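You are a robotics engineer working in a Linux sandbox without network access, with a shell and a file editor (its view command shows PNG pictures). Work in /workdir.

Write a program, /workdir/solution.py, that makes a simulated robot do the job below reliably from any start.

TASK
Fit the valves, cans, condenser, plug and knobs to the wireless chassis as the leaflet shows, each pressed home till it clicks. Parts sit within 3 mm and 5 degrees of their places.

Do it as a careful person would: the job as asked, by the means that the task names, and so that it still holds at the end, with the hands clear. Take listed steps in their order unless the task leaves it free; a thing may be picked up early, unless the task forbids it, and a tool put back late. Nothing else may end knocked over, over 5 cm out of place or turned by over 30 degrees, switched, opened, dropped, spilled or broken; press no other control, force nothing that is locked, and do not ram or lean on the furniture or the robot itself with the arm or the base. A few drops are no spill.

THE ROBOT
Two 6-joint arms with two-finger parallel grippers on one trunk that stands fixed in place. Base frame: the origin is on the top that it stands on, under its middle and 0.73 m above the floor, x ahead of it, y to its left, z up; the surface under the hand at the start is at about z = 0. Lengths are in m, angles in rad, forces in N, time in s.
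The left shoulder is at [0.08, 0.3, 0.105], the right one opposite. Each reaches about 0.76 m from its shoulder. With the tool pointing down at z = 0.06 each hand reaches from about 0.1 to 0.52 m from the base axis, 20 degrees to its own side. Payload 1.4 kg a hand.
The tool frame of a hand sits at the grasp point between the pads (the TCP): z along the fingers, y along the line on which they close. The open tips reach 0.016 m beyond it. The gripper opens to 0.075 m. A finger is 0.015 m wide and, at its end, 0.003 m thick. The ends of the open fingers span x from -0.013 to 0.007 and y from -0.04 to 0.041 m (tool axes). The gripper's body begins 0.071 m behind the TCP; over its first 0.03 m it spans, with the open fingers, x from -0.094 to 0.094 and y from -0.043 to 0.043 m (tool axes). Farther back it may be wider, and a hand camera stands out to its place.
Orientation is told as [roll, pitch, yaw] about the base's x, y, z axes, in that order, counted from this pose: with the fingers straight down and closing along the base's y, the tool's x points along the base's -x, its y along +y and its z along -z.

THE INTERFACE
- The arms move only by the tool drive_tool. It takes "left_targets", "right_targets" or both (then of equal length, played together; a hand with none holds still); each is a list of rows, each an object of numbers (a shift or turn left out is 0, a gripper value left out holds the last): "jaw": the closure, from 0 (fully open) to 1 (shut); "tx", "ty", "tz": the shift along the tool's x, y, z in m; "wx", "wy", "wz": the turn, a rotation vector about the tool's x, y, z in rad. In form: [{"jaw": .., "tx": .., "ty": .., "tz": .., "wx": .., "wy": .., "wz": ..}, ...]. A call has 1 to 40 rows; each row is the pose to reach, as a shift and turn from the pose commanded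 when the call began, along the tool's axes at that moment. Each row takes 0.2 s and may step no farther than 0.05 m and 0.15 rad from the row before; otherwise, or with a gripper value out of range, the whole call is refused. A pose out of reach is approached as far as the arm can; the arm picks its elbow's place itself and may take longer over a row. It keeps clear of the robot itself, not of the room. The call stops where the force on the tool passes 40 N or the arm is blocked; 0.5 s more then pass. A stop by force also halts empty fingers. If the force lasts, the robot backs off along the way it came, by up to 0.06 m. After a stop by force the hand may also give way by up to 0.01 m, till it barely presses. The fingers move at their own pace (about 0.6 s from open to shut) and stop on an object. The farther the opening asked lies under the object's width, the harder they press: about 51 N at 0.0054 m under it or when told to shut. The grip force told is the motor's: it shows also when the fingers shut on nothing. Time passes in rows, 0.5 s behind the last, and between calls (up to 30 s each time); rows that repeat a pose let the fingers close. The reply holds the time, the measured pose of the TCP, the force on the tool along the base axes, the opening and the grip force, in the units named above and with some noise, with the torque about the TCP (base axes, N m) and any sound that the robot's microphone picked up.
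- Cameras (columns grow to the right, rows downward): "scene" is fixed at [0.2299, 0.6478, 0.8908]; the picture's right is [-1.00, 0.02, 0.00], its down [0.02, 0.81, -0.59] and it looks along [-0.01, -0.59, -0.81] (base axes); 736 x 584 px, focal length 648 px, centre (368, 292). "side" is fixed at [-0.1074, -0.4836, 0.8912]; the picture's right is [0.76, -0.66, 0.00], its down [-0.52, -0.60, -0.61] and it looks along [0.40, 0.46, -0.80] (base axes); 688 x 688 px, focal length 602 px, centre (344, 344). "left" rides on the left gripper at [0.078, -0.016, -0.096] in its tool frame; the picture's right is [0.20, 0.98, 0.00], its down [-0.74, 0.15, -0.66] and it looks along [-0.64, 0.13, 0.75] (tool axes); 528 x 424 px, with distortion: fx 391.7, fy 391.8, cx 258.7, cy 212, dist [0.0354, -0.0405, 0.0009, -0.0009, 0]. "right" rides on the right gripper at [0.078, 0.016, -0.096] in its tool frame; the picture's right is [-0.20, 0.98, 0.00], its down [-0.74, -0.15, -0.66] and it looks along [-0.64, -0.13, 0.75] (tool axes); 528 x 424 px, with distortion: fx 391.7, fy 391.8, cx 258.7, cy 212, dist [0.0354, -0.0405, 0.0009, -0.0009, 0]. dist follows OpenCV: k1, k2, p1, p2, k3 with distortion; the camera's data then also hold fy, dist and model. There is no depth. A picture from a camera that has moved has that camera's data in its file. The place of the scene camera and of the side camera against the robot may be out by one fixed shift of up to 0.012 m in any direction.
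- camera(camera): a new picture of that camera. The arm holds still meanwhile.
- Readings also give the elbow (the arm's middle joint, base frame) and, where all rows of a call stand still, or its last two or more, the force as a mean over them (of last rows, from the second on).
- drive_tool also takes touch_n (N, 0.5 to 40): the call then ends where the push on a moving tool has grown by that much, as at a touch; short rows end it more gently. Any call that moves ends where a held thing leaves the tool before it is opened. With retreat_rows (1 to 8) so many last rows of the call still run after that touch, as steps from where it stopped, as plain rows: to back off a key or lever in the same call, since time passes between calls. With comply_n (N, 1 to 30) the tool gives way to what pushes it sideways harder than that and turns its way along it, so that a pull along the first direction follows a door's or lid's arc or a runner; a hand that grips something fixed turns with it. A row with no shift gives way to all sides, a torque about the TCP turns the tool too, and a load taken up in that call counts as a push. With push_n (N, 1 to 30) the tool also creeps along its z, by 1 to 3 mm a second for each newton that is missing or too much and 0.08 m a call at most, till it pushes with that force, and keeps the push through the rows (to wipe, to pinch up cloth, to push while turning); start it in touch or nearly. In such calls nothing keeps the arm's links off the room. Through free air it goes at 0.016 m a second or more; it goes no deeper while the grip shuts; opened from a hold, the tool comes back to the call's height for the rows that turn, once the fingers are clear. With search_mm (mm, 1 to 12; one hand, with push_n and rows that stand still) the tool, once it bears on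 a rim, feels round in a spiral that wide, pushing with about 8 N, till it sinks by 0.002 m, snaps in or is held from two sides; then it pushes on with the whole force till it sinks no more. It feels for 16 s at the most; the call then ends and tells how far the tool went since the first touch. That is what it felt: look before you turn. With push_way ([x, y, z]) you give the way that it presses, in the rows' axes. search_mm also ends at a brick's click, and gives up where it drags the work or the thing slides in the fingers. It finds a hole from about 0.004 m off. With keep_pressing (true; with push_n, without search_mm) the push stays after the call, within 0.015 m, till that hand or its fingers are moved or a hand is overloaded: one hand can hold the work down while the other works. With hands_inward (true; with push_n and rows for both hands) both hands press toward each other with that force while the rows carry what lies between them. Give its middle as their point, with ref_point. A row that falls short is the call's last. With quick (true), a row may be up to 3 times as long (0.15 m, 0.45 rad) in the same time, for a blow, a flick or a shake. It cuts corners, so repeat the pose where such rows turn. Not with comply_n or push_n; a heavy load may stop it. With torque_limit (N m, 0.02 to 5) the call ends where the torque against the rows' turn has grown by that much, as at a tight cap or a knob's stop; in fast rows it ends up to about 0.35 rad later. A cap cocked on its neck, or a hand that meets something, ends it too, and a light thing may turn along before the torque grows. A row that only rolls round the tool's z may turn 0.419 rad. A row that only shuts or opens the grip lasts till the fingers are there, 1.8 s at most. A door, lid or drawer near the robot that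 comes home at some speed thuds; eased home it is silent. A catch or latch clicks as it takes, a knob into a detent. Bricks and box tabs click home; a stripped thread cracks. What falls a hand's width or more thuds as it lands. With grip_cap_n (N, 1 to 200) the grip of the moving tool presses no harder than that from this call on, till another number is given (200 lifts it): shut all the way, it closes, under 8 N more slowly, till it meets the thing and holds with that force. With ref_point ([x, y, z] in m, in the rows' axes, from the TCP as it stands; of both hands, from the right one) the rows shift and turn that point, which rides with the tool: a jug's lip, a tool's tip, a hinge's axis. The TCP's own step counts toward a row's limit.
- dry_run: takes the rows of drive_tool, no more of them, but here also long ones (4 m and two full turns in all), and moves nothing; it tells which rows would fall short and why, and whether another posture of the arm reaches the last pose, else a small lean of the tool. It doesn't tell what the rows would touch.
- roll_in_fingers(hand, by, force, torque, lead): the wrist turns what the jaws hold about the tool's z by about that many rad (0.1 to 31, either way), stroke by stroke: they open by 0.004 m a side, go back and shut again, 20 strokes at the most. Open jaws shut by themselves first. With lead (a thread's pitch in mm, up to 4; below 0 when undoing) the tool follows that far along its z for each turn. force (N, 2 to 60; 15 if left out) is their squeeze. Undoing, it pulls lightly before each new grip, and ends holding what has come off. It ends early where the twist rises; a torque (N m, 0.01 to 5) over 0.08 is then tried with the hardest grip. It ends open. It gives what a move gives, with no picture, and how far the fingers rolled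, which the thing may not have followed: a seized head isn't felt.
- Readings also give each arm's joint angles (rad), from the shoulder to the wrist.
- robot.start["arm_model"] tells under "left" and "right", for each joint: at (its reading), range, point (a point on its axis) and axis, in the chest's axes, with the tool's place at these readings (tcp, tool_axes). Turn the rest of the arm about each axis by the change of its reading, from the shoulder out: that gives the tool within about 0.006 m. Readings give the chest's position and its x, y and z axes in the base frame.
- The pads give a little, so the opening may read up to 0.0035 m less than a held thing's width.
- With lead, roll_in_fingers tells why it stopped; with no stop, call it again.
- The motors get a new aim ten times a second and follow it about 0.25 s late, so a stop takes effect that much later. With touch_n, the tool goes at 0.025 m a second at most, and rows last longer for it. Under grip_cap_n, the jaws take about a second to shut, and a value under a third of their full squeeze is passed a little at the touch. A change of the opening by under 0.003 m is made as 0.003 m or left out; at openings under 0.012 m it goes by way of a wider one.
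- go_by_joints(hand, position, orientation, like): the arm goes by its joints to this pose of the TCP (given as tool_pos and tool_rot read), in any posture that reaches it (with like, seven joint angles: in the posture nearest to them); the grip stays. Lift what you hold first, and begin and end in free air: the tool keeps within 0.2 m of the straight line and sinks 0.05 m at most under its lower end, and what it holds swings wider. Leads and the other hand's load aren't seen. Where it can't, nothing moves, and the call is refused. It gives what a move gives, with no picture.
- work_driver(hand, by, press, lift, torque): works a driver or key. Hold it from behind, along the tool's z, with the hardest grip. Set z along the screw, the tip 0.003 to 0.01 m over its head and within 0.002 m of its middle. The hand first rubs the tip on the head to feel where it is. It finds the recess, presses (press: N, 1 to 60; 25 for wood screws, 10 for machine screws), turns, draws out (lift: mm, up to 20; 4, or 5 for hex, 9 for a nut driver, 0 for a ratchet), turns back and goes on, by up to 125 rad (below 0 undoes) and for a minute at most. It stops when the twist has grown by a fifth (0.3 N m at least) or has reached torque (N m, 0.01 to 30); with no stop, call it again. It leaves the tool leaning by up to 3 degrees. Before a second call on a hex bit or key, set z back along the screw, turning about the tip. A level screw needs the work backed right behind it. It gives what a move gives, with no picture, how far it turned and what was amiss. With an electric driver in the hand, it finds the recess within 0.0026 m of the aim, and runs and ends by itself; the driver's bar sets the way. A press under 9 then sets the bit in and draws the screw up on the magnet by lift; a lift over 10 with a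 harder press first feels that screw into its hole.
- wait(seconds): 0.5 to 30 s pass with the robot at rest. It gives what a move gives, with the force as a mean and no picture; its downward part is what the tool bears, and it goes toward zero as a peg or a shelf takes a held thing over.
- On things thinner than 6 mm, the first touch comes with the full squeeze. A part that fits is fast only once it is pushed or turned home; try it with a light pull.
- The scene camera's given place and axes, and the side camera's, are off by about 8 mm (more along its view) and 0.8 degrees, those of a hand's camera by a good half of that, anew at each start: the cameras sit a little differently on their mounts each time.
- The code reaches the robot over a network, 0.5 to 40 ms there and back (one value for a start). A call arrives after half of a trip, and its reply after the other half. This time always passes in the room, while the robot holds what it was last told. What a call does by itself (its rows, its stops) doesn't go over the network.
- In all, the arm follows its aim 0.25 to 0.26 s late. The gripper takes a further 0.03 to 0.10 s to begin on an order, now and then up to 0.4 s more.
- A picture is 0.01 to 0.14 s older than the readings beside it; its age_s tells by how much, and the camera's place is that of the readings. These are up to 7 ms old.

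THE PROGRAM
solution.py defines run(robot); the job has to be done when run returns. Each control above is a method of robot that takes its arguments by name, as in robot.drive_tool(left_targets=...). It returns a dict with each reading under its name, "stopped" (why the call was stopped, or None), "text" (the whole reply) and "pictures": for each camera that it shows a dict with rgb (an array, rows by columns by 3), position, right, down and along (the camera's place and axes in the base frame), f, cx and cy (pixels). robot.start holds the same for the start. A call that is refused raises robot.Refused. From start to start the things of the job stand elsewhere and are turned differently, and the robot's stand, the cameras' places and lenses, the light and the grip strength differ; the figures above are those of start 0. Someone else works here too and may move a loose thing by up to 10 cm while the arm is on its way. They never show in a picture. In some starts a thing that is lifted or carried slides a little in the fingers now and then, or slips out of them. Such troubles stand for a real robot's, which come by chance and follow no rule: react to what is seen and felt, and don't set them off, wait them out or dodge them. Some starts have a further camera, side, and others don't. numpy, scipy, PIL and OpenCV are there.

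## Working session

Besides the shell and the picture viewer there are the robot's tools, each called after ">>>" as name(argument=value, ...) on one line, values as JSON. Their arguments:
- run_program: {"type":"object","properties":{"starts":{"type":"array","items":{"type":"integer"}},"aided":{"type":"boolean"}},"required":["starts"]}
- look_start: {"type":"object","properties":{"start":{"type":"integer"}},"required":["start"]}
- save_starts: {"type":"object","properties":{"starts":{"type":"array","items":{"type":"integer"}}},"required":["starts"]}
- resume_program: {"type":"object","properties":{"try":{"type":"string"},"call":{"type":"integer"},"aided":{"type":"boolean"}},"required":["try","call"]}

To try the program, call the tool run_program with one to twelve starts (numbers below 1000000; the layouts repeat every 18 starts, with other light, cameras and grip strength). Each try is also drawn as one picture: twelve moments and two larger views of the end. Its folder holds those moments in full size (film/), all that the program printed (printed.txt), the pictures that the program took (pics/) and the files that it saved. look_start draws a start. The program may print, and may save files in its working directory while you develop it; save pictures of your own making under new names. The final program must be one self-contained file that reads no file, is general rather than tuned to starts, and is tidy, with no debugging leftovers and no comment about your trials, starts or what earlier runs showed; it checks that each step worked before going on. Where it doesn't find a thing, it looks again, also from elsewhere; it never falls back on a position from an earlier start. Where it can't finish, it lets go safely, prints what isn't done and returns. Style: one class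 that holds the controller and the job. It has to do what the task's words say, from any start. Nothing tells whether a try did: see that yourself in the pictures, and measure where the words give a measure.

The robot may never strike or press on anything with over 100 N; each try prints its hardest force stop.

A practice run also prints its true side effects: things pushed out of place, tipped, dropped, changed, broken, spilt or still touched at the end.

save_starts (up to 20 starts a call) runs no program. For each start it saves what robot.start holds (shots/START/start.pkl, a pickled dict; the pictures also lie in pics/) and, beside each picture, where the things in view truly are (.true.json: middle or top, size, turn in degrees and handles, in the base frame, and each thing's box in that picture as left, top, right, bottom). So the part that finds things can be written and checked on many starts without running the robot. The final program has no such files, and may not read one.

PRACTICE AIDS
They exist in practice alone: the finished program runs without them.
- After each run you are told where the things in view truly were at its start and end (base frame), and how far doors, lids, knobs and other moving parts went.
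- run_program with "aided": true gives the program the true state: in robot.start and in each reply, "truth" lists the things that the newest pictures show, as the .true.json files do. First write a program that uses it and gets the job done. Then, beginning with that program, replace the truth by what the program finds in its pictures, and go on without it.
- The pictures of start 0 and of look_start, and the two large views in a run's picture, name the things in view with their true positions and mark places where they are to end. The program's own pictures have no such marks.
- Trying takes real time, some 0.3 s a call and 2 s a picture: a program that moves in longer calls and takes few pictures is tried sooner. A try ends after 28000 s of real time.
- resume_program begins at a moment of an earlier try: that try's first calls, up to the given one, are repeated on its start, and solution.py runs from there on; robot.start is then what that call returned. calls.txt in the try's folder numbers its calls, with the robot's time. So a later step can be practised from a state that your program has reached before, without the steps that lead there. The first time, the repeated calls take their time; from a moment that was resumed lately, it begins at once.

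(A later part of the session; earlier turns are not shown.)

```bash
cd /workdir && cat src/d_scene.py
```

```text
    # ---- Looking ----

    def look(self, hand):
        picture = self.robot.camera(camera=hand)["pictures"][hand]
        self.note_pose(hand, camera_pose(picture) @ inverse(self.arms[hand].mount))
        return self.view_of(hand, picture, {name: (arm.joints + arm.lag, arm.opening) for name, arm in self.arms.items()})

    def view_of(self, hand, picture, postures):
        """The first few pictures of a camera also tell its colour cast."""
        lens, tone = straighten(picture)
        height, width = np.array(tone.shape[:2]) // COARSE
        shades = shade_of(tone[:height * COARSE, :width * COARSE].reshape(height, COARSE, width, COARSE, 3).mean((1, 3)))
        odds = self.arms[hand].cast_odds
        if len(odds) < 6:
            odds.append(colour_odds(np.float32(shades[2:height // 2:9, 4::9].reshape(-1, 3) - CASTS[:, None])).max(-1).sum(-1))
        likeness = likeness_of(shades - CASTS[sum(odds).argmax()])
        return self.locate(Record(hand=hand, lens=lens, tone=tone, likeness=likeness, postures=postures))

    def locate(self, view):
        """Gives a view its camera's pose and the depth of the robot in it, by the latest calibration."""
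        view.camera, solids = self.camera(view.hand, view.postures[view.hand][0]), []
        for hand, (joints, opening) in view.postures.items():
            balls = self.arm_balls(hand, joints, palm_balls(hand))
            solids += solids_of(finger_pieces(opening), self.frames(hand, joints)[3])
            solids += ball_solids(np.vstack(balls[:2] if hand == view.hand else balls))
            solids += solids_of(ARM_FOOT.pieces, self.stands[hand].pose)
        height, width = view.likeness.shape[:2]
        depth = first_hit(view.camera[:3, 3], rays_of(view, *grid(np.arange(height), np.arange(width))), solids)[0]
        view.depth = cv2.erode(np.float32(depth).reshape(height, width), np.ones((3, 3)), borderType=cv2.BORDER_REPLICATE)
        view.depth[int(0.88 * height):] = 0   # the lowest rows show the gripper's own body
        return view

    def survey(self, hand, spots, count, distances=(0.22, 0.34), lowest=0.8, hiding=()):
        """Yields views that together show the spots from several sides, none looking flatter than lowest."""
        self.park(OTHER[hand])
        arm, tries = self.arms[hand], 12000
        heading, roll = self.random.uniform(-np.pi, np.pi, (2, tries))
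        aimed = shift(*spots[self.random.integers(len(spots), size=tries)].T) @ turn("z", heading)
        aimed = aimed @ turn("y", np.pi / 2 + self.random.uniform(lowest, np.pi / 2, tries)) @ turn("z", roll)
        cameras = aimed @ shift(z=-self.random.uniform(*distances, tries)) @ turn("x", -0.17)
        joints, margin = self.joints_for(hand, cameras @ inverse(arm.mount))
        chosen = np.flatnonzero((margin > 0.08) & (np.abs(joints[:, 4]) < 1.2))[:500]
        chosen = chosen[self.free_room(hand, joints[chosen]) > 1.25 * BERTH] if len(chosen) else chosen
        joints, local = joints[chosen], place(inverse(cameras[chosen]), spots)
        across, down = np.moveaxis(local[..., :2] / np.maximum(local[..., 2:], 0.01), -1, 0)
        shown = (np.abs(across) < 0.58) & (down > -0.46) & (down < np.where(np.abs(across) < 0.14, 0.3, -0.06))
        eyes, solids = cameras[chosen, :3, 3], solids_in(hiding)
        shown &= np.array([first_hit(spot, eyes - spot, solids)[0] > 1 for spot in spots]).T
        worth = shown * np.minimum(distances[0] / norm(local), 1)
        rays, fresh, novel = unit(spots - eyes[:, None]), np.ones(worth.shape), np.ones(len(joints))
        while count and novel.any():
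            gain = (worth * fresh).sum(1) * novel * np.exp(-0.25 * np.abs(joints - arm.joints) @ JOINT_REACH)
            best = np.argmax(gain + 1e-9 * novel)
            novel *= 1 - np.exp(-(norm(joints - joints[best]) / 0.9) ** 2)
            route = self.route(hand, joints[best])
            if route is not None:
                self.follow(hand, route)
                fresh *= 1 - worth[best] * (0.4 + 0.6 * np.exp(-(norm(rays - rays[best]) / 0.4) ** 2))
                count -= 1
                yield self.look(hand)

    # ---- Calibration on the chassis and the boards ----

    def fit_fixture(self, view, fixture, reach=0):
        """Where one view shows a fixture, seeking it that many pixels off, or None."""
        if fixture.pose is None or len(outline(view, fixture.shape, fixture.pose)[0]) < 100:
            return None
        guess = Record(shape=fixture.shape, pose=slide_onto(view, fixture, reach) if reach else fixture.pose)
        found = fit([view], guess, view.camera @ SIGHTING_POINT, np.repeat((0.01, 0.04) if reach else (0.004, 0.015), 3),
                    (5, 4, 3, 2, 1.5), (0.0004, 0.002),
                    self.things(but=[fixture]) + [part for part in self.parts if part.hand])
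        return found if found.match > 0.75 and found.count > 80 else None

    def sight(self, view, fixture, reach=0):
        """Keeps where the camera was against a fixture, if the view shows it."""
        found = self.fit_fixture(view, fixture, reach)
        if found:
            self.sightings.append(Record(hand=view.hand, name=fixture.name, joints=view.postures[view.hand][0],
                                         seen=inverse(found.pose) @ view.camera @ SIGHTING_POINT,
                                         weight=np.linalg.cholesky(found.information + 1e-3 * np.eye(6)).T))
        return found is not None

    def calibrate(self):
        """Finds the arms' errors and the fixtures' places that best explain all sightings."""
        names = list(dict.fromkeys(each.name for each in self.sightings))
        poses, groups = np.array([self.fixtures[name].pose for name in names]), []
        for index, hand in enumerate(SIDES):
            rows = [(names.index(each.name), each.joints, each.seen, each.weight) for each in self.sightings if each.hand == hand]
            groups += [(hand, slice(18 * index, 18 * index + 18), *map(np.array, zip(*rows)))] if rows else []

        def moved(values):
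            x, y, heading = values[36:].reshape(-1, 3).T
            return poses @ shift(x, y) @ turn("z", heading)

        def misfits(values):
            result = [values[:36] / np.tile(ERROR_SPREAD, 2), values[36:] / 0.1]
            for hand, errors, which, joints, seen, weight in groups:
                miss = inverse(moved(values)[which] @ seen) @ self.camera(hand, joints, values[errors]) @ SIGHTING_POINT
                result.append((weight @ to_vector(miss)[..., None]).ravel())
            return np.concatenate(result)

        start = np.r_[self.arms["left"].errors, self.arms["right"].errors, np.zeros(3 * len(names))]
        values = least_squares(misfits, start, loss="soft_l1", f_scale=2.5, x_scale=0.01, max_nfev=30).x
        self.arms["left"].errors, self.arms["right"].errors = values[:18], values[18:36]
        for name, pose in zip(names, moved(values)):
            self.fixtures[name].pose = pose

    # ---- Finding things ----

    def find_fixture(self, fixture, views, cells):
        """Seeks a fixture that stands on the table, and notes its pose if its edges fit."""
        shape, best, slope = fixture.shape, None, LEAFLET_SLOPE * (fixture.name == "leaflet")
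        x, y, heading = (self.random.uniform(*bounds, 30000) for bounds in BOUNDS[fixture.name])
        poses = shift(x, y) @ turn("z", heading) @ turn("x", slope)
        for pose in search(cells, LEAFLET_FOOT if slope else shape, poses, (0.006, 0.006, 0, 0, 0, 0.04), self.random,
                           6 if slope else 3, shape.bounds.half * CORNERS, 1):
            guess = Record(shape=shape, pose=pose)
            if len(views) == 1:
                guess.pose = slide_onto(views[0], guess, 30)
            loose = 0.03 if len(views) == 1 else 0.005
            found = fit(views, guess, origin_of(pose), (0.01, 0.01, loose / 3, loose, loose, 0.05), (8, 6, 4, 3, 2, 1.5),
                        others=self.things(but=[fixture]))
            if found.count > 300 and (best is None or found.match > best.match):
                best = found
        if best is None or best.match < (0.6 if "board" in fixture.name else 0.85):
            return False
        fixture.pose = best.pose if slope else on_table(best.pose)
        return True

    def fit_part(self, views, shape, pose, others, blurs=(6, 4, 3, 2, 1.3), spread=(0.005, 0.15), most=10):
        """Fits a resting part in the nearest views that show it, and rates the fit by its edges and colours."""
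        middle = pose @ shift(z=shape.length / 2)
        depths = [(middle[:3, 3] - view.camera[:3, 3]) @ view.camera[:3, 2] for view in views]
        views = [views[k] for k in np.argsort(depths) if 0.04 < depths[k] < 0.45 and shows(views[k], middle[:3, 3])]
        if not views:
            return Record(shape=shape, pose=pose, rating=0.0, count=0)
        others = [other for other in others if gap_to(other.shape.bounds, place(inverse(other.pose), middle[:3, 3])) < 0.12]
        spread = np.repeat(spread, 3) * (1, 1, 1, 1, 1, 1e-3 if shape.round else 1)
        found = fit(views[:most], Record(shape=shape, pose=pose), middle, spread, blurs, others=others)
        colour, around = colour_match(views[:most], found, others)
        found.rating = (0.5 * found.match + 0.25 * colour + 0.3 * min(around, 0.8)) * found.count / (found.count + 10)
        found.rating -= min(20 * max(abs(self.height_over_ground(found)) - 0.003, 0), 0.15)
        return found

    def height_over_ground(self, part):
        """How far a part floats over the table, a board or the deck; below nought if it is sunk into one."""
        corners = place(part.pose, np.vstack([each.corners for each in part.shape.pieces]))
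        corners = np.vstack([corners, (corners + corners[::-1]) / 2, (corners + np.roll(corners, 32, 0)) / 2])
        grounds = [each for each in self.fixtures.values() if each.name != "leaflet" and each.pose is not None]
        return min([corners[:, 2].min()] + [gap_to(each.shape.pieces[0], place(inverse(each.pose), corners)).min()
                                            for each in grounds])

    def offers_for(self, shape, views, cells, known, count):
        """Fits of a shape at the places that have its colours, each the best of many ways to lie or stand."""
        looks = cells.colours[..., :11, [each.colour for each in shape.pieces]].sum(-1) * (cells.seen[..., :11] > 0.8)
        odds = np.float64(looks.ravel()) ** 2 + 1e-12
        spots = np.unravel_index(self.random.choice(odds.size, 30000, p=odds / odds.sum()), looks.shape)
        stances, middle = stances_of(shape), shift(z=shape.length / 2)
        poses = shift(*(FIRST_CELL + CELL * np.transpose(spots)).T) @ self.random.choice(stances, 30000)
        poses = search(cells, shape, poses, (0.004, 0.004, 0.003, 0.1, 0.1, 0.15), self.random, 6 * count, middle[None, :3, 3], 1.6)

        def best_of(guesses, most):
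            rough = [self.fit_part(views, shape, guess, known, (6, 4, 2.5), (0.005, 0.25), 4) for guess in guesses]
            return [self.fit_part(views, shape, each.pose, known) for each in sorted(rough, key=lambda each: -each.rating)[:most]]

        tried = [np.zeros(3)]
        for pose in [each.pose for each in best_of(poses, count) if each.rating > 0.6] + list(poses[:count - 2]):
            if norm(tried - (pose @ middle)[:3, 3]).min() > 0.012:
                tried.append((pose @ middle)[:3, 3])
                best = max(best_of([pose, *origin_of(pose @ middle) @ stances], 3), key=lambda each: each.rating)
                yield self.polish(views, best, known) if best.rating > 0.65 else best

    def polish(self, views, found, others):
        """A fit may have caught on an edge beside the right one, so it is tried again from poses near by."""
        middle = shift(z=found.shape.length / 2)
        steps = [np.eye(4), DOWN, shift(z=0.007), shift(z=-0.007), *turn("x", [0.4, -0.4]), *turn("y", [0.4, -0.4])]
        steps = steps[:4] if found.shape.length > 0.04 else steps
        trials = [self.fit_part(views, found.shape, found.pose @ middle @ step @ inverse(middle), others, (4, 2.5, 1.7, 1.3))
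                  for step in steps]
        return max([found, *trials], key=lambda each: each.rating)

    def find_parts(self, views):
        """Seeks the lost parts anywhere that the views show. The best fit is taken first, and so on."""
        for count, least in ((2, 0.84), (4, 0.8), (6, 0.76)):
            known, lost = self.things(), [part.name for part in self.parts if part.pose is None]
            if not lost:
                return
            cells = gather(views, known)
            offers = [(name, offer) for name in dict.fromkeys(lost)
                      for offer in self.offers_for(SHAPES[name], views, cells, known, count * lost.count(name))]
            for name, offer in sorted(offers, key=lambda each: -each[1].rating):
                wanted = [part for part in self.parts if part.name == name and part.pose is None]
                middle = place_balls(offer.pose, np.array([(*offer.shape.bounds.centre, 0)]))
                if wanted and offer.rating > least and self.gap_to_things(middle, self.things()) > 0.002:
                    self.accept(wanted[0], offer, views)

    def accept(self, part, found, views):
        """Takes a fit as the part's place, set down on what it rests on."""
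        part.votes *= 0 if part.pose is None else np.sign(part.pose[:3, 2] @ found.pose[:3, 2])
        height = self.height_over_ground(found)
        part.pose = shift(z=-height * (height < 0.003)) @ found.pose
        self.tell_ends(part, views, part.pose)

    def lose(self, part):
        if part.hand:
            self.arms[part.hand].part = None
        part.last_seen, part.pose, part.hand = part.pose[:2, 3], None, None

    def tell_ends(self, part, views, seen):
        """Turns a can, which these views show at that pose, end for end if its dot says so. Tells whether it did."""
        if part.name == "can":
            part.votes += sum(dot_votes(view, seen, solids_in(self.things(but=[part]))) for view in views)
        if part.votes >= 0:
            return False
        part.pose, part.votes = part.pose @ shift(z=part.shape.length) @ DOWN, -part.votes
        if part.hand:
            self.arms[part.hand].grip = inverse(part.pose) @ self.tool(part.hand)
        return True

    def map_clutter(self, views):
        """Notes how far each cell is from the heaps of cells through which nothing known shows."""
        cells = gather(views, self.things())
        filled = ndimage.binary_opening((cells.seen > 0.5) & (cells.colours[..., 0] < 0.15), np.ones((3, 3, 2)))
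        filled &= np.cumsum((cells.seen > 0.5) & ~filled, axis=2) < 5
        filled[..., 12:] = False
        self.clutter = CELL * (ndimage.distance_transform_edt(~filled) - ndimage.distance_transform_edt(filled))

    # ---- Surveys ----

    def learn_arm(self, hand):
        """Calibrates an arm on the chassis, which is first sought if need be. Gives the views that it took."""
        views = []
        for view in self.survey(hand, MIDDLE_SPOTS, 10, (0.3, 0.36), 0.9):
            views.append(view)
            if self.chassis.pose is not None or self.find_fixture(self.chassis, [view], gather([view], [])):
                if self.sight(view, self.chassis, 50):
                    self.calibrate()
            if sum(each.hand == hand for each in self.sightings) == 2:
                break
        else:
            raise Trouble("the chassis wasn't found")
        for view in self.survey(hand, place(self.chassis.pose, DECK_SPOTS), 6, (0.16, 0.28), 0.55):
            views.append(view)
            if self.sight(view, self.chassis, 24):
                self.calibrate()
        return views

    def survey_table(self):
        """Finds the chassis, the boards, the leaflet, the parts and whatever else lies about."""
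        views = []
        for hand in SIDES:
            views += self.learn_arm(hand)
            views += self.survey(hand, LEAFLET_SPOTS, 2, (0.35, 0.5), 0.1)
            views += self.survey(hand, TABLE_SPOTS[SIDES[hand] * TABLE_SPOTS[:, 1] > 0.1], 9)
        for view in views:
            self.locate(view)
        for hand in ("left", "right", None):
            cells = gather(views, self.things())
            for fixture in self.fixtures.values():
                if fixture.pose is None:
                    self.find_fixture(fixture, views, cells)
            if hand is None or self.fixtures["leaflet"].pose is not None:
                break
            views += self.survey(hand, LEAFLET_SPOTS, 3, (0.3, 0.45), 0.3)
        self.find_parts(views)
        self.sightings = []
        for view, fixture in itertools.product(views, self.fixtures.values()):
            if fixture.name != "leaflet":
                self.sight(view, fixture)
        self.calibrate()
        for view in views:
            self.locate(view)
        self.refit(views, self.parts)
        for hand in SIDES:
            if any(part.pose is None for part in self.parts):
                seen = gather(views, self.things()).seen[(*np.int32((TABLE_SPOTS - FIRST_CELL) / CELL).T,)]
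                own = np.flatnonzero(SIDES[hand] * TABLE_SPOTS[:, 1] > 0)
                views += self.survey(hand, TABLE_SPOTS[own[np.argsort(seen[own])[:len(own) // 2]]], 5, lowest=0.7)
        self.find_parts(views)
        self.map_clutter(views)

    def refit(self, views, parts):
        """Fits loose parts anew where the views show them; one that is gone from its place is lost."""
        for part in parts:
            if part.pose is not None and not part.hand:
                others = self.things(but=[part])
                found = self.fit_part(views, part.shape, part.pose, others)
                if found.count > 80:
                    found = self.polish(views, found, others)
                    if found.rating > 0.72:
                        self.accept(part, found, views)
                    else:
                        self.lose(part)

    def inspect(self, part):
        """Looks at a part and its neighbours from close by."""
        middle = (part.pose @ shift(z=part.shape.length / 2))[:3, 3]
        spots = place(part.pose, np.outer((0, 0.5, 1), part.shape.length * UP)) + 0.004 * UP
        views = list(self.survey("left" if middle[1] > 0 else "right", spots, 3, (0.15, 0.22), 0.6, self.things(but=[part])))
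        self.refit(views, [part] + [other for other in self.things(but=[part, *self.fixtures.values()])
                                    if norm(other.pose[:3, 3] - middle) < 0.12])

    def seek(self, part):
        """Looks for a lost part round its last place, then all over the table, keeping high meanwhile."""
        clutter, self.clutter, views = self.clutter, None, []
        try:
            for reach in (0.13, 0.26, 2) if part.last_seen is not None else [2]:
                spots = TABLE_SPOTS[norm(TABLE_SPOTS[:, :2] - (0 if part.last_seen is None else part.last_seen)) < reach]
                for hand, side in SIDES.items():
                    own = spots[side * spots[:, 1] > 0]
                    if len(own) > len(spots) / 6:
                        views += self.survey(hand, own, 3 + len(own) // 14, lowest=0.7)
                self.refit(views, self.parts)
                self.find_parts(views)
                if part.pose is not None:
                    return
        finally:
            self.clutter = clutter
        raise Trouble(f"the {part.name} wasn't found")

    def find_chassis_again(self, hand):
        """Makes sure of the chassis's place, in case it has been moved."""
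        for view in self.survey(hand, (place(self.chassis.pose, DECK_SPOTS) + MIDDLE_SPOTS.mean(0)) / 2, 6, (0.3, 0.36), 0.9):
            if self.fit_fixture(view, self.chassis) or self.find_fixture(self.chassis, [view], gather([view], [])):
                self.see_chassis(view)
                return

    def see_chassis(self, view):
        """Where a view shows the chassis, which is noted if it has shifted."""
        found = self.fit_fixture(view, self.chassis) or self.fit_fixture(view, self.chassis, 30)
        if not found:
            raise Trouble("the chassis isn't where it was")
        if norm(place(found.pose, DECK_SPOTS) - place(self.chassis.pose, DECK_SPOTS)).mean() > 0.005:
            self.chassis.pose = on_table(found.pose)
        return found.pose

    def see_part(self, view, part, pose, pivot, spread):
        """Where one view shows a part that is about at this pose, free to stray from it about the pivot's axes."""
        others, best = self.things(but=[part]), None
        steps = np.vstack([np.zeros(6), 2 * np.diag(spread), -2 * np.diag(spread)])
        for step in steps[np.r_[True, np.tile(np.array(spread) > np.repeat((0.0015, 0.04), 3), 2)]]:
            guess = Record(shape=part.shape, pose=pivot @ from_vector(step) @ inverse(pivot) @ pose)
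            found = fit([view], guess, pivot, spread, (7, 5, 3.5, 2.5, 1.7, 1.3), (0.0002, 0.001), others)
            found.rating = 0.7 * found.match + 0.3 * colour_match([view], found, others)[0]
            if best is None or found.rating > best.rating + 0.03:
                best = found
            if best.rating > 0.9:
                break
        self.seen = best
        if best.rating < 0.55:
            raise Trouble(f"the {part.name} isn't where it was")
        return best.pose
```

```bash
cd /workdir && cat src/e_plan.py src/f_job.py src/z_run.py
```

```text
    # ---- Planning: how to take a part, to pass it on and to put it in ----

    def path_costs(self, hand, paths, widths, things, costs, groups):
        """Adds to each cost that of leading the hand along a path which starts at a grip.

        Of each group of paths only the cheapest is kept.
        """
        joints, margin = self.joints_for(hand, paths)
        costs = costs + 3 * tightness(margin.min(1), 0.2, 0.03)
        for steps, wanted in ((slice(0, 1), 0.0045), (slice(1, None), 0.008)):
            for some in batches(np.isfinite(costs)):
                fingers = place_balls(paths[some, steps], finger_balls(widths[some], FINE_MARKS, SWEEP)[:, None])
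                costs[some] += 4 * tightness(self.gap_to_things(fingers, things).min(1), wanted, -SWEEP)
                costs[some] += np.clip(0.3 - self.gap_to_clutter(fingers[:, 0]) / 0.015, 0, 2)
        for some in batches(np.isfinite(costs)):
            gap = self.room(hand, joints[some][:, [0, -1]], palm_balls(hand), things, rest_posture(OTHER[hand]))
            costs[some] += 4 * tightness(gap.min(1), 0.018, 0.004)
            costs[some] += np.clip(0.3 - self.gap_to_clutter(place_balls(paths[some, 0], palm_balls(hand))) / 0.015, 0, 3)
        best = costs.reshape(groups, -1).argmin(1) + np.arange(groups) * (len(costs) // groups)
        return Record(costs=costs[best], tools=paths[best, 0], index=best)

    def pick_costs(self, hand, part, grips, but=()):
        """For each grip, the cheapest way to reach it where the part lies and to lift the part."""
        tools = (part.pose @ spins_of(part.shape, 24) @ grips.poses[:, None]).reshape(-1, 4, 4)
        paths = np.stack([tools, tools @ shift(z=-0.006), tools @ shift(z=-0.02), shift(z=0.02) @ tools,
                          shift(z=LIFT) @ tools, tools @ shift(z=-APPROACH)], 1)
        each = len(tools) // len(grips.poses)
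        costs = np.repeat(grips.costs, each) + 0.5 * tightness(-tools[:, 2, 2], 1, 0.45) + 4 * tools[:, 2, 1] ** 2
        costs[np.abs(tools[:, 2, 1]) > 0.6] = np.inf
        for tried_hand, tool in part.tried:
            apart = norm(to_vector(inverse(tool) @ tools) * np.repeat((1, 0.04), 3))
            costs += 1.5 * (tried_hand == hand) * np.exp(-(apart / 0.015) ** 2)
        return self.path_costs(hand, paths, np.repeat(grips.widths, each), self.things(but=[part, *but]), costs,
                               len(grips.poses))

    def put_costs(self, hand, part, grips, step):
        """For each grip, the cheapest way to lower the part to its seat in view, to press it home and to leave it."""
        chassis, spins = self.chassis, spins_of(part.shape, 24)
        tools = (chassis.pose @ step.seat @ spins @ grips.poses[:, None]).reshape(-1, 4, 4)
        held = np.repeat(grips.poses, len(spins), 0)
        top = np.maximum(step.clear + 0.01, part.shape.length + 0.022 - held[:, 2, 3])
        paths = shift(z=np.c_[0 * top, 0 * top + 0.006, top / 2, top]) @ tools[:, None]
        costs = grips.costs + tightness(grips.slants + 0.8, 0.8, 0) + 1.5 * tightness(1.25 - grips.slants, 0.75, 0)
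        costs = np.repeat(costs, len(spins))
        joints, margin = self.joints_for(hand, tools)
        costs[margin < 0.03] = np.inf
        for some in batches(np.isfinite(costs)):
            seen = place(inverse(tools[some] @ self.arms[hand].mount) @ chassis.pose, chassis.shape.edges[::8, :3])
            seen = (np.abs(seen[..., 0]) < 0.62 * seen[..., 2]) & (np.abs(seen[..., 1] / seen[..., 2] + 0.22) < 0.28)
            lead = max(PRESSES) * self.press_lead(hand, joints[some], held[some])
            aims = joints[some] + lead
            costs[some] += 2 * tightness(seen.mean(1), 0.2, 0) + 3 * tightness(0.42 - np.abs(lead).max(1), 0.22, 0)
            costs[some] += 3 * tightness(self.own_room(hand, aims), 0.02, 0)
            costs[some] += tightness(np.minimum(aims - JOINT_LOW, JOINT_HIGH - aims).min(1), 0.05, 0.02)
        return self.path_costs(hand, paths, np.repeat(grips.widths, len(spins)), self.things(but=[part]), costs,
                               len(grips.poses))

    def best_pass(self, giver, part, firsts, first_costs, seconds, second_costs):
        """The cheapest way to pass a part from one of the first grips to one of the second, or None."""
        spins = spins_of(part.shape, 12)
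        i, j, k = grid(spread_out(firsts, first_costs, 24), spread_out(seconds, second_costs, 30), np.arange(len(spins)))
        first, second, costs = firsts.poses[i], spins[k] @ seconds.poses[j], first_costs[i] + second_costs[j]
        gaps, best = np.full(len(i), FAR), None
        totals = np.where((first[:, :3, 2] * second[:, :3, 2]).sum(1) < 0.6, costs, np.inf)
        for most, back_first, back_second in ((len(i), 0, 0), (600, 0, 0.012), (400, 0.012, 0), (300, 0, 0.03), (200, 0.03, 0)):
            totals[np.argsort(totals)[most:]] = np.inf
            for some in batches(np.isfinite(totals)):
                gaps[some] = np.minimum(gaps[some], gap_in_passing(
                    giver, first[some] @ shift(z=-back_first), second[some] @ shift(z=-back_second),
                    firsts.widths[i[some]], seconds.widths[j[some]]))
                totals[some] = costs[some] + 4 * tightness(gaps[some], 0.011, 0.001)
        for n in np.argsort(totals)[:60]:
            if totals[n] < (best.cost - 0.2 if best else np.inf):
                meeting = self.meeting(giver, first[n], second[n])
                if meeting and (best is None or totals[n] + meeting.cost < best.cost):
                    best = Record(cost=totals[n] + meeting.cost, first=i[n], second=second[n], width=seconds.widths[j[n]],
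                                  pose=meeting.pose)
        return best

    def meeting(self, giver, first, second, count=4000):
        """The best pose in the air for a part that both hands hold by these grips, or None."""
        poses = shift(*self.random.uniform((0.2, -0.18, 0.15), (0.44, 0.18, 0.32), (count, 3)).T)
        poses[:, :3, :3] = Rotation.from_quat(self.random.normal(size=(count, 4))).as_matrix()
        costs, postures, things = 3 * (poses[:, 2, 3] - 0.15), {}, self.things()
        for hand, grip in ((giver, first), (OTHER[giver], second)):
            postures[hand], margin = self.joints_for(hand, poses[:, None] @ grip @ shift(z=[0, -APPROACH]))
            costs += 2 * tightness(margin.min(1), 0.25, 0.08) + 0.5 * np.maximum(np.abs(postures[hand][:, 0, 4]) - 1, 0)
        live = np.argsort(costs)[:min(30, np.isfinite(costs).sum())]
        if not len(live):
            return None
        links = {}
        for hand in SIDES:
            balls = self.hand_balls(hand, 0.05)
            costs[live] += 2 * tightness(self.room(hand, postures[hand][live], balls, things).min(1), FAR, BERTH)
            links[hand] = self.arm_balls(hand, postures[hand][live, 0], balls)
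        for hand in SIDES:
            gap = gap_between(np.concatenate(links[hand][:3], -2), np.concatenate(links[OTHER[hand]], -2))
            costs[live] += 2 * tightness(gap, FAR, 0.012)
        best = live[costs[live].argmin()]
        return Record(cost=costs[best], pose=poses[best]) if np.isfinite(costs[best]) else None

    def plan(self, part, step=None):
        """The cheapest way on for a part that lies or is held: to its seat, to the other hand, or only aside."""
        grips = grips_of(part.name)
        puts = functools.cache(lambda hand: self.put_costs(hand, part, grips, step))
        if part.hand:
            firsts = grip_table(part.shape, self.arms[part.hand].grip[None])
            firsts.costs[:] = np.minimum(firsts.costs, 2)
            picks = {part.hand: Record(costs=firsts.costs, tools=self.tool(part.hand)[None])}
        else:
            firsts, picks = grips, {hand: self.pick_costs(hand, part, grips) for hand in SIDES}
        plans = [Record(cost=pick.costs.min() + ASIDE_COST, hand=hand, first=pick.costs.argmin(), put=None, passing=None)
                 for hand, pick in picks.items()]
        hands = sorted((hand for hand in picks if step and np.isfinite(picks[hand].costs.min())),
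                       key=lambda hand: picks[hand].costs.min())
        for hand in hands:
            put = self.put_costs(hand, part, firsts, step) if part.hand else puts(hand)
            costs = picks[hand].costs + put.costs
            plans.append(Record(cost=costs.min(), hand=hand, first=costs.argmin(), put=put.tools[costs.argmin()], passing=None))
        for hand in hands:
            if picks[hand].costs.min() + PASSING_COST < min(each.cost for each in plans):
                passing = self.best_pass(hand, part, firsts, picks[hand].costs, grips, puts(OTHER[hand]).costs + PASSING_COST)
                if passing:
                    plans.append(Record(cost=passing.cost, hand=hand, first=passing.first, put=None, passing=passing))
        best = min(plans, key=lambda each: each.cost)
        best.tool, best.width = picks[best.hand].tools[best.first], firsts.widths[best.first]
        return best

    # ---- Handling parts ----

    def opening_for(self, hand, part, tool, width):
        """As wide an opening as there is room for beside a part, on the way to a grip or from it."""
        stand_offs, other = np.arange(0.002, 0.0095, 0.001), OTHER[hand]
        path = tool @ shift(z=-np.arange(0, 0.05, 0.006))
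        fingers = place_balls(path[:, None], finger_balls(width + 2 * stand_offs, FINE_MARKS))
        to_other = gap_to_gripper(place_balls(inverse(self.tool(other)), fingers), np.array(self.arms[other].opening), 0)
        gaps = np.minimum(self.gap_to_things(fingers, self.things(but=[part])), to_other).min(0)
        return min(width + 2 * stand_offs[gaps > np.minimum(gaps[0], stand_offs) - 0.0005].max(), FULL_OPENING)

    def take(self, hand, part, tool, width):
        """Brings the open hand to a grip, looking at the part on the way, and closes it."""
        arm, grip, seen = self.arms[hand], inverse(part.pose) @ tool, part.pose
        self.set_jaws(hand, self.opening_for(hand, part, tool, width))
        self.approach(hand, tool @ shift(z=-APPROACH), [-tool[:3, 2], UP])
        for back in (0.032, 0.01):
            view = self.look(hand)
            spread = (0.0025, 0.0025, 0.0025, 0.05, 0.05, 1e-4 if part.shape.round else 0.05)
            seen = self.see_part(view, part, seen, seen @ shift(z=part.shape.length / 2), spread)
            if self.tell_ends(part, [view], seen):
                raise Trouble("the can is the other way round")
            self.settle(hand, seen @ grip @ shift(z=-back - 0.022), 0.002)
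            self.slide(hand, seen @ grip @ shift(z=-back))
            self.settle(hand, seen @ grip @ shift(z=-back), 0.0012, learn=back > 0.02)
        self.slide(hand, seen @ grip, 0.004)
        self.settle(hand, seen @ grip, 0.0012, 2, learn=False)
        miss = to_vector(inverse(seen @ grip) @ self.tool(hand))
        if miss[2] < -0.005:
            raise Trouble(f"the fingers didn't get round the {part.name}")
        self.set_jaws(hand, 0)
        if not -0.007 < arm.opening - width < 0.004:
            raise Trouble(f"the grip on the {part.name} is wrong")
        if part.hand:
            self.arms[part.hand].part = None
        part.hand, arm.part, arm.grip = hand, part, grip @ from_vector(miss * (1, 0, 1, 0, 1, 0))
        self.note(self.reply)

    def let_go(self, hand, part):
        arm = self.arms[hand]
        if part.hand == hand:
            part.hand = arm.part = None
        self.set_jaws(hand, self.opening_for(hand, part, self.tool(hand), arm.opening + 0.0015))

    def check_grip(self, hand, view=None):
        """Sees how the part sits in the fingers. Tells how far it is from where it was thought to be."""
        arm, view = self.arms[hand], view or self.look(hand)
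        part, tool = arm.part, self.tool(hand)
        seen = self.see_part(view, part, part.pose, tool, (0.003, 0.001, 0.003, 0.02, 0.1, 0.02))
        slid = norm(place(seen, part_balls(part.shape)[:, :3]) - place(part.pose, part_balls(part.shape)[:, :3])).max()
        part.pose, arm.grip = seen, inverse(seen) @ tool
        if self.tell_ends(part, [view], seen):
            raise Trouble("the can is the other way round")
        return slid

    def pick(self, part, plan):
        if not np.isfinite(plan.cost):
            raise Trouble(f"there is no way to grip the {part.name}")
        self.park(OTHER[plan.hand])
        part.tried.append((plan.hand, plan.tool))
        self.take(plan.hand, part, plan.tool, plan.width)
        self.slide(plan.hand, shift(z=LIFT) @ self.tool(plan.hand))
        self.back_out(plan.hand)
        self.check_grip(plan.hand)

    def pass_on(self, part, passing):
        """Gives a part to the other hand, unless it has slid on the way."""
        giver, taker = part.hand, OTHER[part.hand]
        self.park(taker)
        self.travel(giver, self.joints_for(giver, passing.pose @ self.arms[giver].grip)[0])
        if self.check_grip(giver) < 0.003:
            self.take(taker, part, part.pose @ passing.second, passing.width)
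            self.let_go(giver, part)
            self.slide(giver, self.tool(giver) @ shift(z=-APPROACH))
            self.back_out(giver)
            self.park(giver)
            self.check_grip(taker)

    def set_aside(self, part, count=8000):
        """Stands or lays the held part on a free patch of the table."""
        hand, arm, shape = part.hand, self.arms[part.hand], part.shape
        middles = self.random.uniform((0.13, -0.44, 0.005), (0.48, 0.44, 0.005), (count, 3))
        poses = shift(*middles.T) @ turn("z", self.random.uniform(0, 2 * np.pi, count))
        poses = poses @ self.random.choice(stances_of(shape), count) @ self.random.choice(spins_of(shape, 24), count)
        poses = shift(z=-place(poses, part_balls(shape)[:, :3])[..., 2].min(-1)) @ poses
        things, rise = self.things(), np.round(poses[:, 2, 2])
        free = [gap_to(each.shape.bounds, place(inverse(each.pose), middles)) for each in [*things, *self.stands.values(), self.pole]]
        free = np.min(free + [self.gap_to_clutter(np.c_[middles, np.zeros(count)][:, None])], 0)
        costs = 3 * tightness(free - np.maximum(shape.length / 2 * (rise == 0), 0.02), 0.04, 0.005) + 1 - rise
        costs[(rise != 0) & (not shape.round) | (rise < 0) & ("valve" in part.name)] = np.inf
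        paths = shift(z=[0, 0.006, 0.02, LIFT]) @ (poses @ arm.grip)[:, None]
        best = self.path_costs(hand, paths, np.full(count, arm.opening), things, costs, 1)
        if not np.isfinite(best.costs[0]):
            raise Trouble(f"there is no room to put the {part.name} down")
        self.park(OTHER[hand])
        pose = poses[best.index[0]]
        self.approach(hand, shift(z=0.025) @ pose @ arm.grip, [UP])
        self.check_grip(hand)
        self.slide(hand, shift(z=0.005) @ pose @ arm.grip)
        self.lower(hand, pose, 0.003, -0.006)
        self.let_go(hand, part)
        part.pose = pose
        self.back_out(hand)

    # ---- Putting parts in ----

    def see_seat(self, hand, seat):
        """Where the hand's camera shows a seat; it also checks the grip."""
        view = self.look(hand)
        self.check_grip(hand, view)
        return self.see_chassis(view) @ seat, view

    def lower(self, hand, goal, start, end):
        """Lowers the held part over a pose in short steps between two heights, till it rests on something."""
        arm = self.arms[hand]
        self.settle(hand, shift(z=start) @ goal @ arm.grip, 0.0007, 5, inverse(arm.grip))
        for height in np.arange(start - 0.002, end, -0.002):
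            self.nudge(hand, shift(z=height) @ goal @ arm.grip)
            if (inverse(goal) @ arm.part.pose)[2, 3] > height + 0.003:
                break

    def set_upright(self, hand, seat, step):
        """Sets the held part upright about its foot. Tells whether that foot is in its seat."""
        arm = self.arms[hand]
        for last in (False, False, False, True):
            goal, view = self.see_seat(hand, seat)
            part, miss = arm.part, (inverse(goal) @ arm.part.pose)[:3, 3]
            if miss[2] > step.entry - 0.0015 or norm(miss[:2]) > 0.003:
                return False
            goal = goal @ shift(z=miss[2])
            pinned = shift(*(goal[:3, 3] - part.pose[:3, 3])) @ part.pose
            pinned = self.see_part(view, part, pinned, pinned, (0.0004, 0.0004, 0.001, 0.04, 0.04, 1e-4))
            self.pinned = inverse(goal) @ pinned
            if last or norm(np.cross(pinned[:3, 2], goal[:3, 2])) < 0.022:
                return True
            tool = pinned @ inverse(along((inverse(goal) @ pinned)[:3, 2])) @ inverse(pinned) @ self.tool(hand)
            for _ in range(2):
                self.nudge(hand, tool, TOUCH)

    def press(self, hand, clicks):
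        """Presses the held part down harder and harder, till it clicks."""
        for force in PRESSES:
            if self.clicks == clicks:
                self.nudge(hand, self.tool(hand), force)

    def put_in(self, part, step, tool):
        """Lines the held part up with its seat, lowers it in and presses it home."""
        hand, arm, clicks = part.hand, self.arms[part.hand], self.clicks
        seat = inverse(self.chassis.pose) @ tool @ inverse(arm.grip)
        self.park(OTHER[hand])
        self.travel(hand, self.joints_for(hand, self.way_out(hand, shift(z=step.clear + 0.015) @ tool, [UP]))[0])
        for height in sorted({step.clear + 0.007, step.entry + 0.007}, reverse=True):
            goal, _ = self.see_seat(hand, seat)
            above = max((inverse(goal) @ part.pose)[2, 3], height)
            self.settle(hand, shift(z=above) @ goal @ arm.grip, 0.0015, 3, inverse(arm.grip))
            self.slide(hand, shift(z=height) @ goal @ arm.grip)
            self.settle(hand, shift(z=height) @ goal @ arm.grip, 0.001, 3, inverse(arm.grip))
        for offset in (0, 0, 0.0018, -0.0018):
            goal, view = self.see_seat(hand, seat)
            away = unit((goal[:3, 3] - view.camera[:3, 3]) * (1, 1, 0))
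            self.lower(hand, shift(*offset * away) @ goal, step.entry + 0.003, -0.001)
            self.nudge(hand, self.tool(hand), TOUCH)
            if self.set_upright(hand, seat, step):
                self.press(hand, clicks)
            self.nudge(hand, self.tool(hand))
            if self.clicks > clicks:
                break
            self.slide(hand, shift(z=step.entry + 0.007) @ goal @ arm.grip, 0.004)
        else:
            raise Trouble(f"the {part.name} didn't click")
        self.chassis.shape = with_part(self.chassis.shape, part.shape, step.seat)
        self.parts = [other for other in self.parts if other is not part]
        self.undone = [other for other in self.undone if other is not step]
        self.let_go(hand, part)
        self.back_out(hand)

    # ---- The job ----

    def in_the_way(self, part):
        """The loose part that most hinders the fingers at this one, if any does much."""
        def cost(but):
            return min(self.pick_costs(hand, part, grips_of(part.name), but).costs.min() for hand in SIDES)

        near = [other for other in self.things(but=[part, *self.fixtures.values()])
                if norm(other.pose[:3, 3] - part.pose[:3, 3]) < 0.15]
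        costs = [cost([]) - 2] + [cost([other]) for other in near]
        return [None, *near][np.argmin(costs)]

    def work_on(self, step):
        """One try at a step of the leaflet."""
        part = min((part for part in self.parts if part.name == step.name),
                   key=lambda part: (not part.hand, part.pose is None, len(part.tried)))
        for other in self.parts:
            if other.hand and other is not part:
                self.set_aside(other)
        if not part.hand:
            if part.pose is not None:
                self.inspect(part)
            if part.pose is None:
                self.seek(part)
                return
            plan = self.plan(part, step)
            other = plan.cost > ASIDE_COST and self.in_the_way(part)
            if other:
                self.pick(other, self.plan(other))
                return
            self.pick(part, plan)
        for _ in range(4):
            plan = self.plan(part, step)
            if plan.put is not None:
                self.put_in(part, step, plan.put)
                return
            if not plan.passing:
                break
            self.pass_on(part, plan.passing)
        self.set_aside(part)

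    def recover(self):
        """Notes what has been dropped, and draws both hands out into free air."""
        self.note(self.robot.wait(seconds=1))
        for hand, arm in sorted(self.arms.items(), key=lambda each: bool(each[1].part)):
            self.reset_aim(hand)
            if arm.part and arm.opening < 0.004:
                self.lose(arm.part)
            if not arm.part and self.reply[hand + "_finger_force"] > 5:
                self.set_jaws(hand, arm.opening + 0.01)
            self.back_out(hand)

    def attempt(self, work, *arguments):
        try:
            work(*arguments)
        except (Trouble, self.robot.Refused) as trouble:
            print(f"Trouble: {trouble}.")
            if work != self.recover:
                self.attempt(self.recover)

    def wake(self):
        for hand in SIDES:
            self.reset_aim(hand)
            self.slide(hand, shift(-0.03, 0, 0.06) @ self.tool(hand) @ turn("y", -0.25), 0.02)

    def do_job(self):
        self.undone = list(STEPS)
        self.attempt(self.wake)
        for _ in range(3):
            if self.clutter is None:
                self.attempt(self.survey_table)
        for step in 2 * STEPS if self.clutter is not None else ():
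            for _ in range(7):
                if any(step is other for other in self.undone):
                    self.attempt(self.work_on, step)
        for part in self.parts:
            if part.hand:
                self.attempt(self.set_aside, part)
        for hand in SIDES:
            self.attempt(self.park, hand)
        print("Not fitted: " + ", ".join(step.name for step in self.undone) if self.undone else "All parts are fitted.")


def run(robot):
    Assembler(robot).do_job()
```

```bash
cd /workdir && cat lab/dev.py lab/mock.py off/data.py off/p1.py off/p2.py off/mkworld.py off/d2.py tools_m.py
```

```text
import builtins, pickle, time, traceback, copy
np.set_printoptions(precision=4, suppress=True, linewidth=220)
_out = open('out.txt', 'w')
def log(*a): builtins.print(*a, file=_out, flush=True)
class Dev(Assembler):
    def __init__(self, robot):
        self.LOG, self.VIEWS, self.truth = [], [], robot.start.get('truth')
        super().__init__(robot)
    def note(self, reply):
        super().note(reply)
        self.LOG.append(({h: (a.aim, a.joints) for h, a in self.arms.items()}, {k: v for k, v in reply.items() if k not in ('pictures', 'text', 'arm_model')}))
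        if reply['stopped'] or 'out of reach' in reply['text']: log('  !!', reply['time_s'], [l for l in reply['text'].split('\n') if 'stop' in l or 'reach' in l])
        if reply.get('heard'): log('  heard', reply['time_s'], reply['heard'])
    def look(self, hand):
        robot = self.robot; got = {}
        class Spy:
            def camera(_, **kw):
                got.update(robot.camera(**kw)); return got
        self.robot = Spy()
        try: view = super().look(hand)
        finally: self.robot = robot
        self.truth = got.get('truth'); view.index = len(self.VIEWS)
        self.VIEWS.append(dict(hand=hand, postures=view.postures, picture={k: v for k, v in got['pictures'][hand].items() if k != 'rgb'}, truth=self.truth, time=self.reply['time_s'],
                               errors={h: a.errors for h, a in self.arms.items()}, grips={h: (a.part.name, a.grip) for h, a in self.arms.items() if a.part},
                               fixtures={k: f.pose for k, f in self.fixtures.items()}, parts=[(p.name, p.pose, p.hand) for p in self.parts]))
        return view
    def save(self):
        pickle.dump(dict(log=self.LOG, views=self.VIEWS, errors={h: a.errors for h, a in self.arms.items()}, mounts={h: a.mount for h, a in self.arms.items()},
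                         fixtures={k: f.pose for k, f in self.fixtures.items()}, sightings=[vars(s) for s in self.sightings], truth=self.robot.start.get('truth'),
                         extra=getattr(self, 'extra', None)), open('log.pkl', 'wb'))
"""kinematic mock: checks row limits only"""
import sys, os, pickle, runpy, json, numpy as np
from scipy.spatial.transform import Rotation as Rot
R0 = np.diag([-1., 1, -1])
class Mock:
    class Refused(Exception): pass
    def __init__(s, n=0):
        s.start = pickle.load(open(f'/workdir/shots/{n}/start.pkl', 'rb')); s.start['truth'] = json.load(open(f'/workdir/shots/{n}/pics/000_scene.true.json'))['things']
        s.p = {h: np.array(s.start[h + '_tool_pos']) for h in ('left', 'right')}
        s.R = {h: Rot.from_euler('xyz', s.start[h + '_tool_rot']).as_matrix() @ R0 for h in s.p}; s.n = 0
    def reply(s):
        s.n += 1; r = dict(s.start); r['text'] = ''
        for h in s.p: r[h + '_tool_pos'] = s.p[h].tolist(); r[h + '_tool_rot'] = Rot.from_matrix(s.R[h] @ R0).as_euler('xyz').tolist()
        return r
    def go_by_joints(s, hand, position, orientation, like=None):
        s.p[hand] = np.array(position); s.R[hand] = Rot.from_euler('xyz', orientation).as_matrix() @ R0; return s.reply()
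    def drive_tool(s, **kw):
        for h in s.p:
            rows = kw.get(h + '_targets')
            if not rows: continue
            assert len(rows) <= 40
            V = np.array([[0] * 6] + [[r.get(k, 0) for k in ('tx', 'ty', 'tz', 'wx', 'wy', 'wz')] for r in rows], float)
            assert np.linalg.norm(np.diff(V[:, :3], axis=0), axis=1).max() <= 0.05
            assert (Rot.from_rotvec(V[:-1, 3:]).inv() * Rot.from_rotvec(V[1:, 3:])).magnitude().max() <= 0.15
            s.p[h] = s.p[h] + s.R[h] @ V[-1, :3]; s.R[h] = s.R[h] @ Rot.from_rotvec(V[-1, 3:]).as_matrix()
        return s.reply()
    def camera(s, camera):
        r = s.reply(); p = dict(s.start['pictures'][camera]); R1 = Rot.from_euler('xyz', s.start[camera + '_tool_rot']).as_matrix() @ R0; D = s.R[camera] @ R1.T
        p['position'] = s.p[camera] + D @ (p['position'] - s.start[camera + '_tool_pos'])
        for k in ('right', 'down', 'along'): p[k] = D @ p[k]
        r['pictures'] = {camera: p}; return r
    def wait(s, seconds): return s.reply()
    def dry_run(s, **kw): return s.reply()
os.makedirs('/tmp/mock', exist_ok=True); os.chdir('/tmp/mock')
m = Mock(); runpy.run_path('/workdir/solution.py')['run'](m); print('ok', m.n, 'calls')
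import sys, os, glob, json, pickle, numpy as np, cv2
sys.path.insert(0, '/workdir')
from core import *
import core
from tools_m import montage
np.set_printoptions(precision=4, suppress=True, linewidth=220)
def run_dir(n): return sorted(glob.glob(f'/workdir/runs/01[567]_start{n}'))[-1]
class Fake:
    class Refused(Exception): pass
    def __init__(s, n): s.start = pickle.load(open(f'/workdir/shots/{n % 18}/start.pkl', 'rb'))
def truth_of(n):
    out = []
    for f in ('scene', 'side', 'left', 'right'):
        p = f'/workdir/shots/{n % 18}/pics/000_{f}.true.json'
        if os.path.exists(p):
            for t in json.load(open(p))['things']:
                if not any(u['name'] == t['name'] and np.linalg.norm(np.subtract(u['centre'], t['centre'])) < 0.02 for u in out): out.append(t)
    return out
def load(n=None, d=None, which=None):
    cal = d is None; d = d or run_dir(n); n = int(d.split('start')[-1]); L = pickle.load(open(d + '/log.pkl', 'rb'))
    S = Assembler(Fake(n)); S.L = L
    for h, a in S.arms.items(): a.errors, a.mount = L['errors'][h], L['mounts'][h]
    if cal:
        C = pickle.load(open(f'/workdir/tmp/cal{n}.pkl', 'rb'))
        for h, a in S.arms.items(): a.errors = C['e'][h]
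    for k, p in L['fixtures'].items(): S.fixtures[k] = Record(shape=FIXTURES[k], pose=p, hand=None, name=k)
    S.sightings = [Record(**{'name': 'chassis', **s}) for s in L['sightings']]
    files = [f for f in sorted(glob.glob(d + '/pics/*.png'), key=lambda f: int(os.path.basename(f).split('_')[0])) if not os.path.basename(f).startswith('000')]
    views = []
    for i, (v, f) in enumerate(zip(L['views'], files)):
        if which is not None and i not in which: continue
        pic = dict(v['picture'], rgb=cv2.imread(f)[..., ::-1])
        w = S.view_of(v['hand'], pic, v['postures']); w.index, w.file, w.rec = i, f, v; views.append(w)
    return S, views
def bgr(view, gain=1): return np.ascontiguousarray((np.clip((view.tone ** 2 - 0.01) * gain, 0, 1) * 255).astype(np.uint8)[..., ::-1])
def draw(im, view, thing, colour=(0, 255, 0), solids=None, k=1, spacing=3):
    _, px, _ = outline(view, thing.shape, thing.pose, solids or (), spacing)
    for x, y in (px + 0.5) * k - 0.5: cv2.circle(im, (int(x * 16), int(y * 16)), 8, colour, -1, cv2.LINE_AA, 4)
    return im
def ground(n, S):
    G = pickle.load(open(f'/workdir/tmp/cal{n}.pkl', 'rb')); G = dict(fixtures=G['f'], parts=G['p'])
    for k, p in G['fixtures'].items(): S.fixtures[k] = Record(shape=FIXTURES[k], pose=p, hand=None, name=k)
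    return [Record(name=k, shape=SHAPES[k], pose=p, hand=None, match=m, fitted=False, sure=True, failed=[]) for k, p, m in G['parts']]
def crop(v, centre, half=0.06, size=220, things=(), solids=None):
    px = project(v, centre[None])[0]; r = half * v.lens[0, 0] / norm(centre - v.camera[:3, 3]); k = size / 2 / r
    M = np.array([[k, 0, size / 2 - k * px[0]], [0, k, size / 2 - k * px[1]]]); im = cv2.warpAffine(bgr(v), M, (size, size), flags=cv2.INTER_CUBIC)
    for t, colour in zip(things, [(0, 255, 0), (0, 0, 255), (255, 255, 0)] * 9):
        for x, y in outline(v, t.shape, t.pose, solids or (), 3)[1] * k + M[:, 2]: cv2.circle(im, (int(x * 16), int(y * 16)), 8, colour, -1, cv2.LINE_AA, 4)
    return im
from data import *
import time
def world(n):
    W=pickle.load(open(f'/workdir/tmp/world{n}.pkl','rb')); S=Assembler(Fake(n))
    for h,a in S.arms.items(): a.errors=W['e'][h]; a.joints=rest_posture(h); a.aim=a.joints
    for k,p in W['f'].items(): S.fixtures[k]=Record(name=k,shape=FIXTURES[k],pose=p,hand=None)
    P=list(W['p'])
    for part in S.parts:
        k=[i for i,(nm,_) in enumerate(P) if nm==part.name][0]; part.pose=P.pop(k)[1]; part.sure=True
    S.clutter=W['c']; return S
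if __name__=='__main__':
  for n in map(int,sys.argv[1:]):
    S=world(n); print('start',n)
    for part,(name,seat,enter,clear) in zip(S.parts,STEPS):
        t0=time.time(); goal=S.fixtures['chassis'].pose@shift(*(MM*np.array(seat)))
        P=S.plan(part,goal,MM*(clear-seat[2]+8))
        tilt=round(np.degrees(np.arccos(part.pose[2,2])))
        sl=lambda g: (round(np.degrees(np.arctan2(-g[2,0],-g[2,2]))),round(1000*g[2,3]))
        if P is None: print('  %-17s'%name,part.pose[:3,3].round(2),tilt,'NONE',S.why,round(time.time()-t0,1))
        else: print('  %-17s'%name,part.pose[:3,3].round(2),tilt,P.hand[0],'cost %.1f pick %.1f beside %.1f'%(P.cost,P.pick_cost,1000*P.beside),sl(P.grip),P.passing and (sl(P.passing.second),round(1000*P.passing.gap,1),np.round(P.passing.why,1)),round(time.time()-t0,1),flush=True)
        part.pose=goal; part.fitted=True
from p1 import *
ims=[];lab=[]
for n,name,k in [(2,'can',0),(8,'red valve',0),(10,'red valve',0),(12,'condenser',0),(4,'red valve',0),(5,'red valve',0)]:
    S0,V=load(n); S=world(n); p=[q for q in S.parts if q.name==name][k]; c=(p.pose@shift(z=p.shape.length/2))[:3,3]
    vs=sorted([v for v in V if shows(v,c)],key=lambda v:norm(v.camera[:3,3]-c))[:3]
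    for v in vs: ims.append(crop(v,c,0.08,260,[p])); lab.append(f'{n} {name}')
montage(ims,6,'/workdir/tmp/m.png',1,lab)
for n in range(18):
    S=world(n); p=S.parts[8]; print(n,(p.pose@shift(z=0.02))[:3,3].round(4),p.pose[2,:3].round(2), round(1000*S.height_over_ground(p),1))
from data import *
ims=[]
for n in range(18):
    S,V=load(n); P=ground(n,S); S.parts=P; fx=pickle.load(open(f'/workdir/tmp/fx{n}.pkl','rb'))
    S.fixtures['leaflet']=Record(name='leaflet',shape=FIXTURES['leaflet'],pose=fx.get('leaflet',shift(.489,-.012,.004)@turn('z',-np.pi/2)@turn('x',LEAFLET_SLOPE)),hand=None)
    for p in P:
        if p.name=='can': S.tell_ends(p,V)
    S.map_clutter(V); pickle.dump(dict(f={k:f.pose for k,f in S.fixtures.items()},p=[(p.name,p.pose) for p in P],c=np.float32(S.clutter),e={h:a.errors for h,a in S.arms.items()}),open(f'/workdir/tmp/world{n}.pkl','wb'))
    h=((S.clutter<0)*np.arange(1,18)).max(2); im=cv2.resize(cv2.applyColorMap(np.uint8(h*20)[::-1,::-1],cv2.COLORMAP_INFERNO),None,fx=2,fy=2,interpolation=0)
    for t in S.things():
        for e in t.shape.pieces[:2]:
            c=(place(t.pose,e.corners)-FIRST_CELL)/CELL; cv2.polylines(im,[cv2.convexHull(np.int32(np.c_[219.5-c[:,1],99.5-c[:,0]]*2))],True,(0,255,0))
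    ims.append(im)
montage(ims,4,'/workdir/tmp/m.png',0.9,list(range(18)))
from data import *
import time
def miss(a,b,sh):
    m=shift(z=sh.length/2); return norm((a@m)[:3,3]-(b@m)[:3,3])*1000, np.degrees(np.arccos(np.clip(a[:3,2]@b[:3,2],-1,1))), np.degrees(np.arccos(min(1,abs(a[:3,1]@b[:3,1]))))*(not sh.round)
R=[]
for n in map(int,sys.argv[1:]):
    S,V=load(n); P=ground(n,S); G=S.fixtures; t0=time.time()
    S.fixtures={'chassis':G['chassis']}; C=gather(V,S.things()); r=[]
    for name,ys in (('valve board',(0.1,0.5)),('knob board',(-0.5,-0.05))):
        ok=S.find_fixture(name,V,C,(0.2,0.48),ys,(-np.pi,np.pi)); f=S.fixtures.get(name)
        r.append(f and (round(f.match,2),round(1000*norm(f.pose[:3,3]-G[name].pose[:3,3]),1),round(float(f.pose[:3,0]@G[name].pose[:3,0]),3)))
    S.find_fixture('leaflet',V,C,(0.4,0.6),(-0.2,0.25),(-2.1,-1.05),LEAFLET_SLOPE); f=S.fixtures.get('leaflet')
    print(n,[x and x[1]<2 for x in r].count(True),f and round(float(f.match),2))
    pickle.dump({k:f.pose for k,f in S.fixtures.items()},open(f'/workdir/tmp/fx{n}.pkl','wb'))
    S.find_parts(V,S.parts)
    for p in S.parts:
        e=p.pose is not None and min((miss(p.pose,q.pose,p.shape) for q in P if q.name==p.name))
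        if not e or e[0]>3 or max(e[1:])>8: print('    BAD',p.name,e and np.round(e,1),e and round(p.rating,2),getattr(p,'votes',''),e and p.pose[:3,3].round(2))
        elif not p.sure: print('    unsure',p.votes)
    for name,o in S.offers: R.append((n,name,o.around,o.match,o.colour,o.count,o.rating,*min(miss(o.pose,q.pose,o.shape) for q in P if q.name==name),min(miss(o.pose,q.pose,o.shape)[0] for q in P)))
    print('   ',round(time.time()-t0),'s',flush=True)
pickle.dump(R,open(f'/workdir/tmp/offers{sys.argv[1]}.pkl','wb'))
import cv2, numpy as np, sys, os
def montage(files, cols, out, scale=1.0, labels=None):
    ims=[]
    for i,f in enumerate(files):
        im=cv2.imread(f) if isinstance(f,str) else f.copy()
        if scale!=1: im=cv2.resize(im,None,fx=scale,fy=scale,interpolation=cv2.INTER_AREA if scale<1 else cv2.INTER_CUBIC)
        if labels: cv2.putText(im,str(labels[i]),(4,18),cv2.FONT_HERSHEY_SIMPLEX,0.6,(0,255,255),2)
        ims.append(im)
    h=max(i.shape[0] for i in ims); w=max(i.shape[1] for i in ims)
    rows=(len(ims)+cols-1)//cols
    M=np.zeros((rows*h,cols*w,3),np.uint8)
    for k,im in enumerate(ims):
        M[(k//cols)*h:(k//cols)*h+im.shape[0],(k%cols)*w:(k%cols)*w+im.shape[1]]=im
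    cv2.imwrite(out,M)
```

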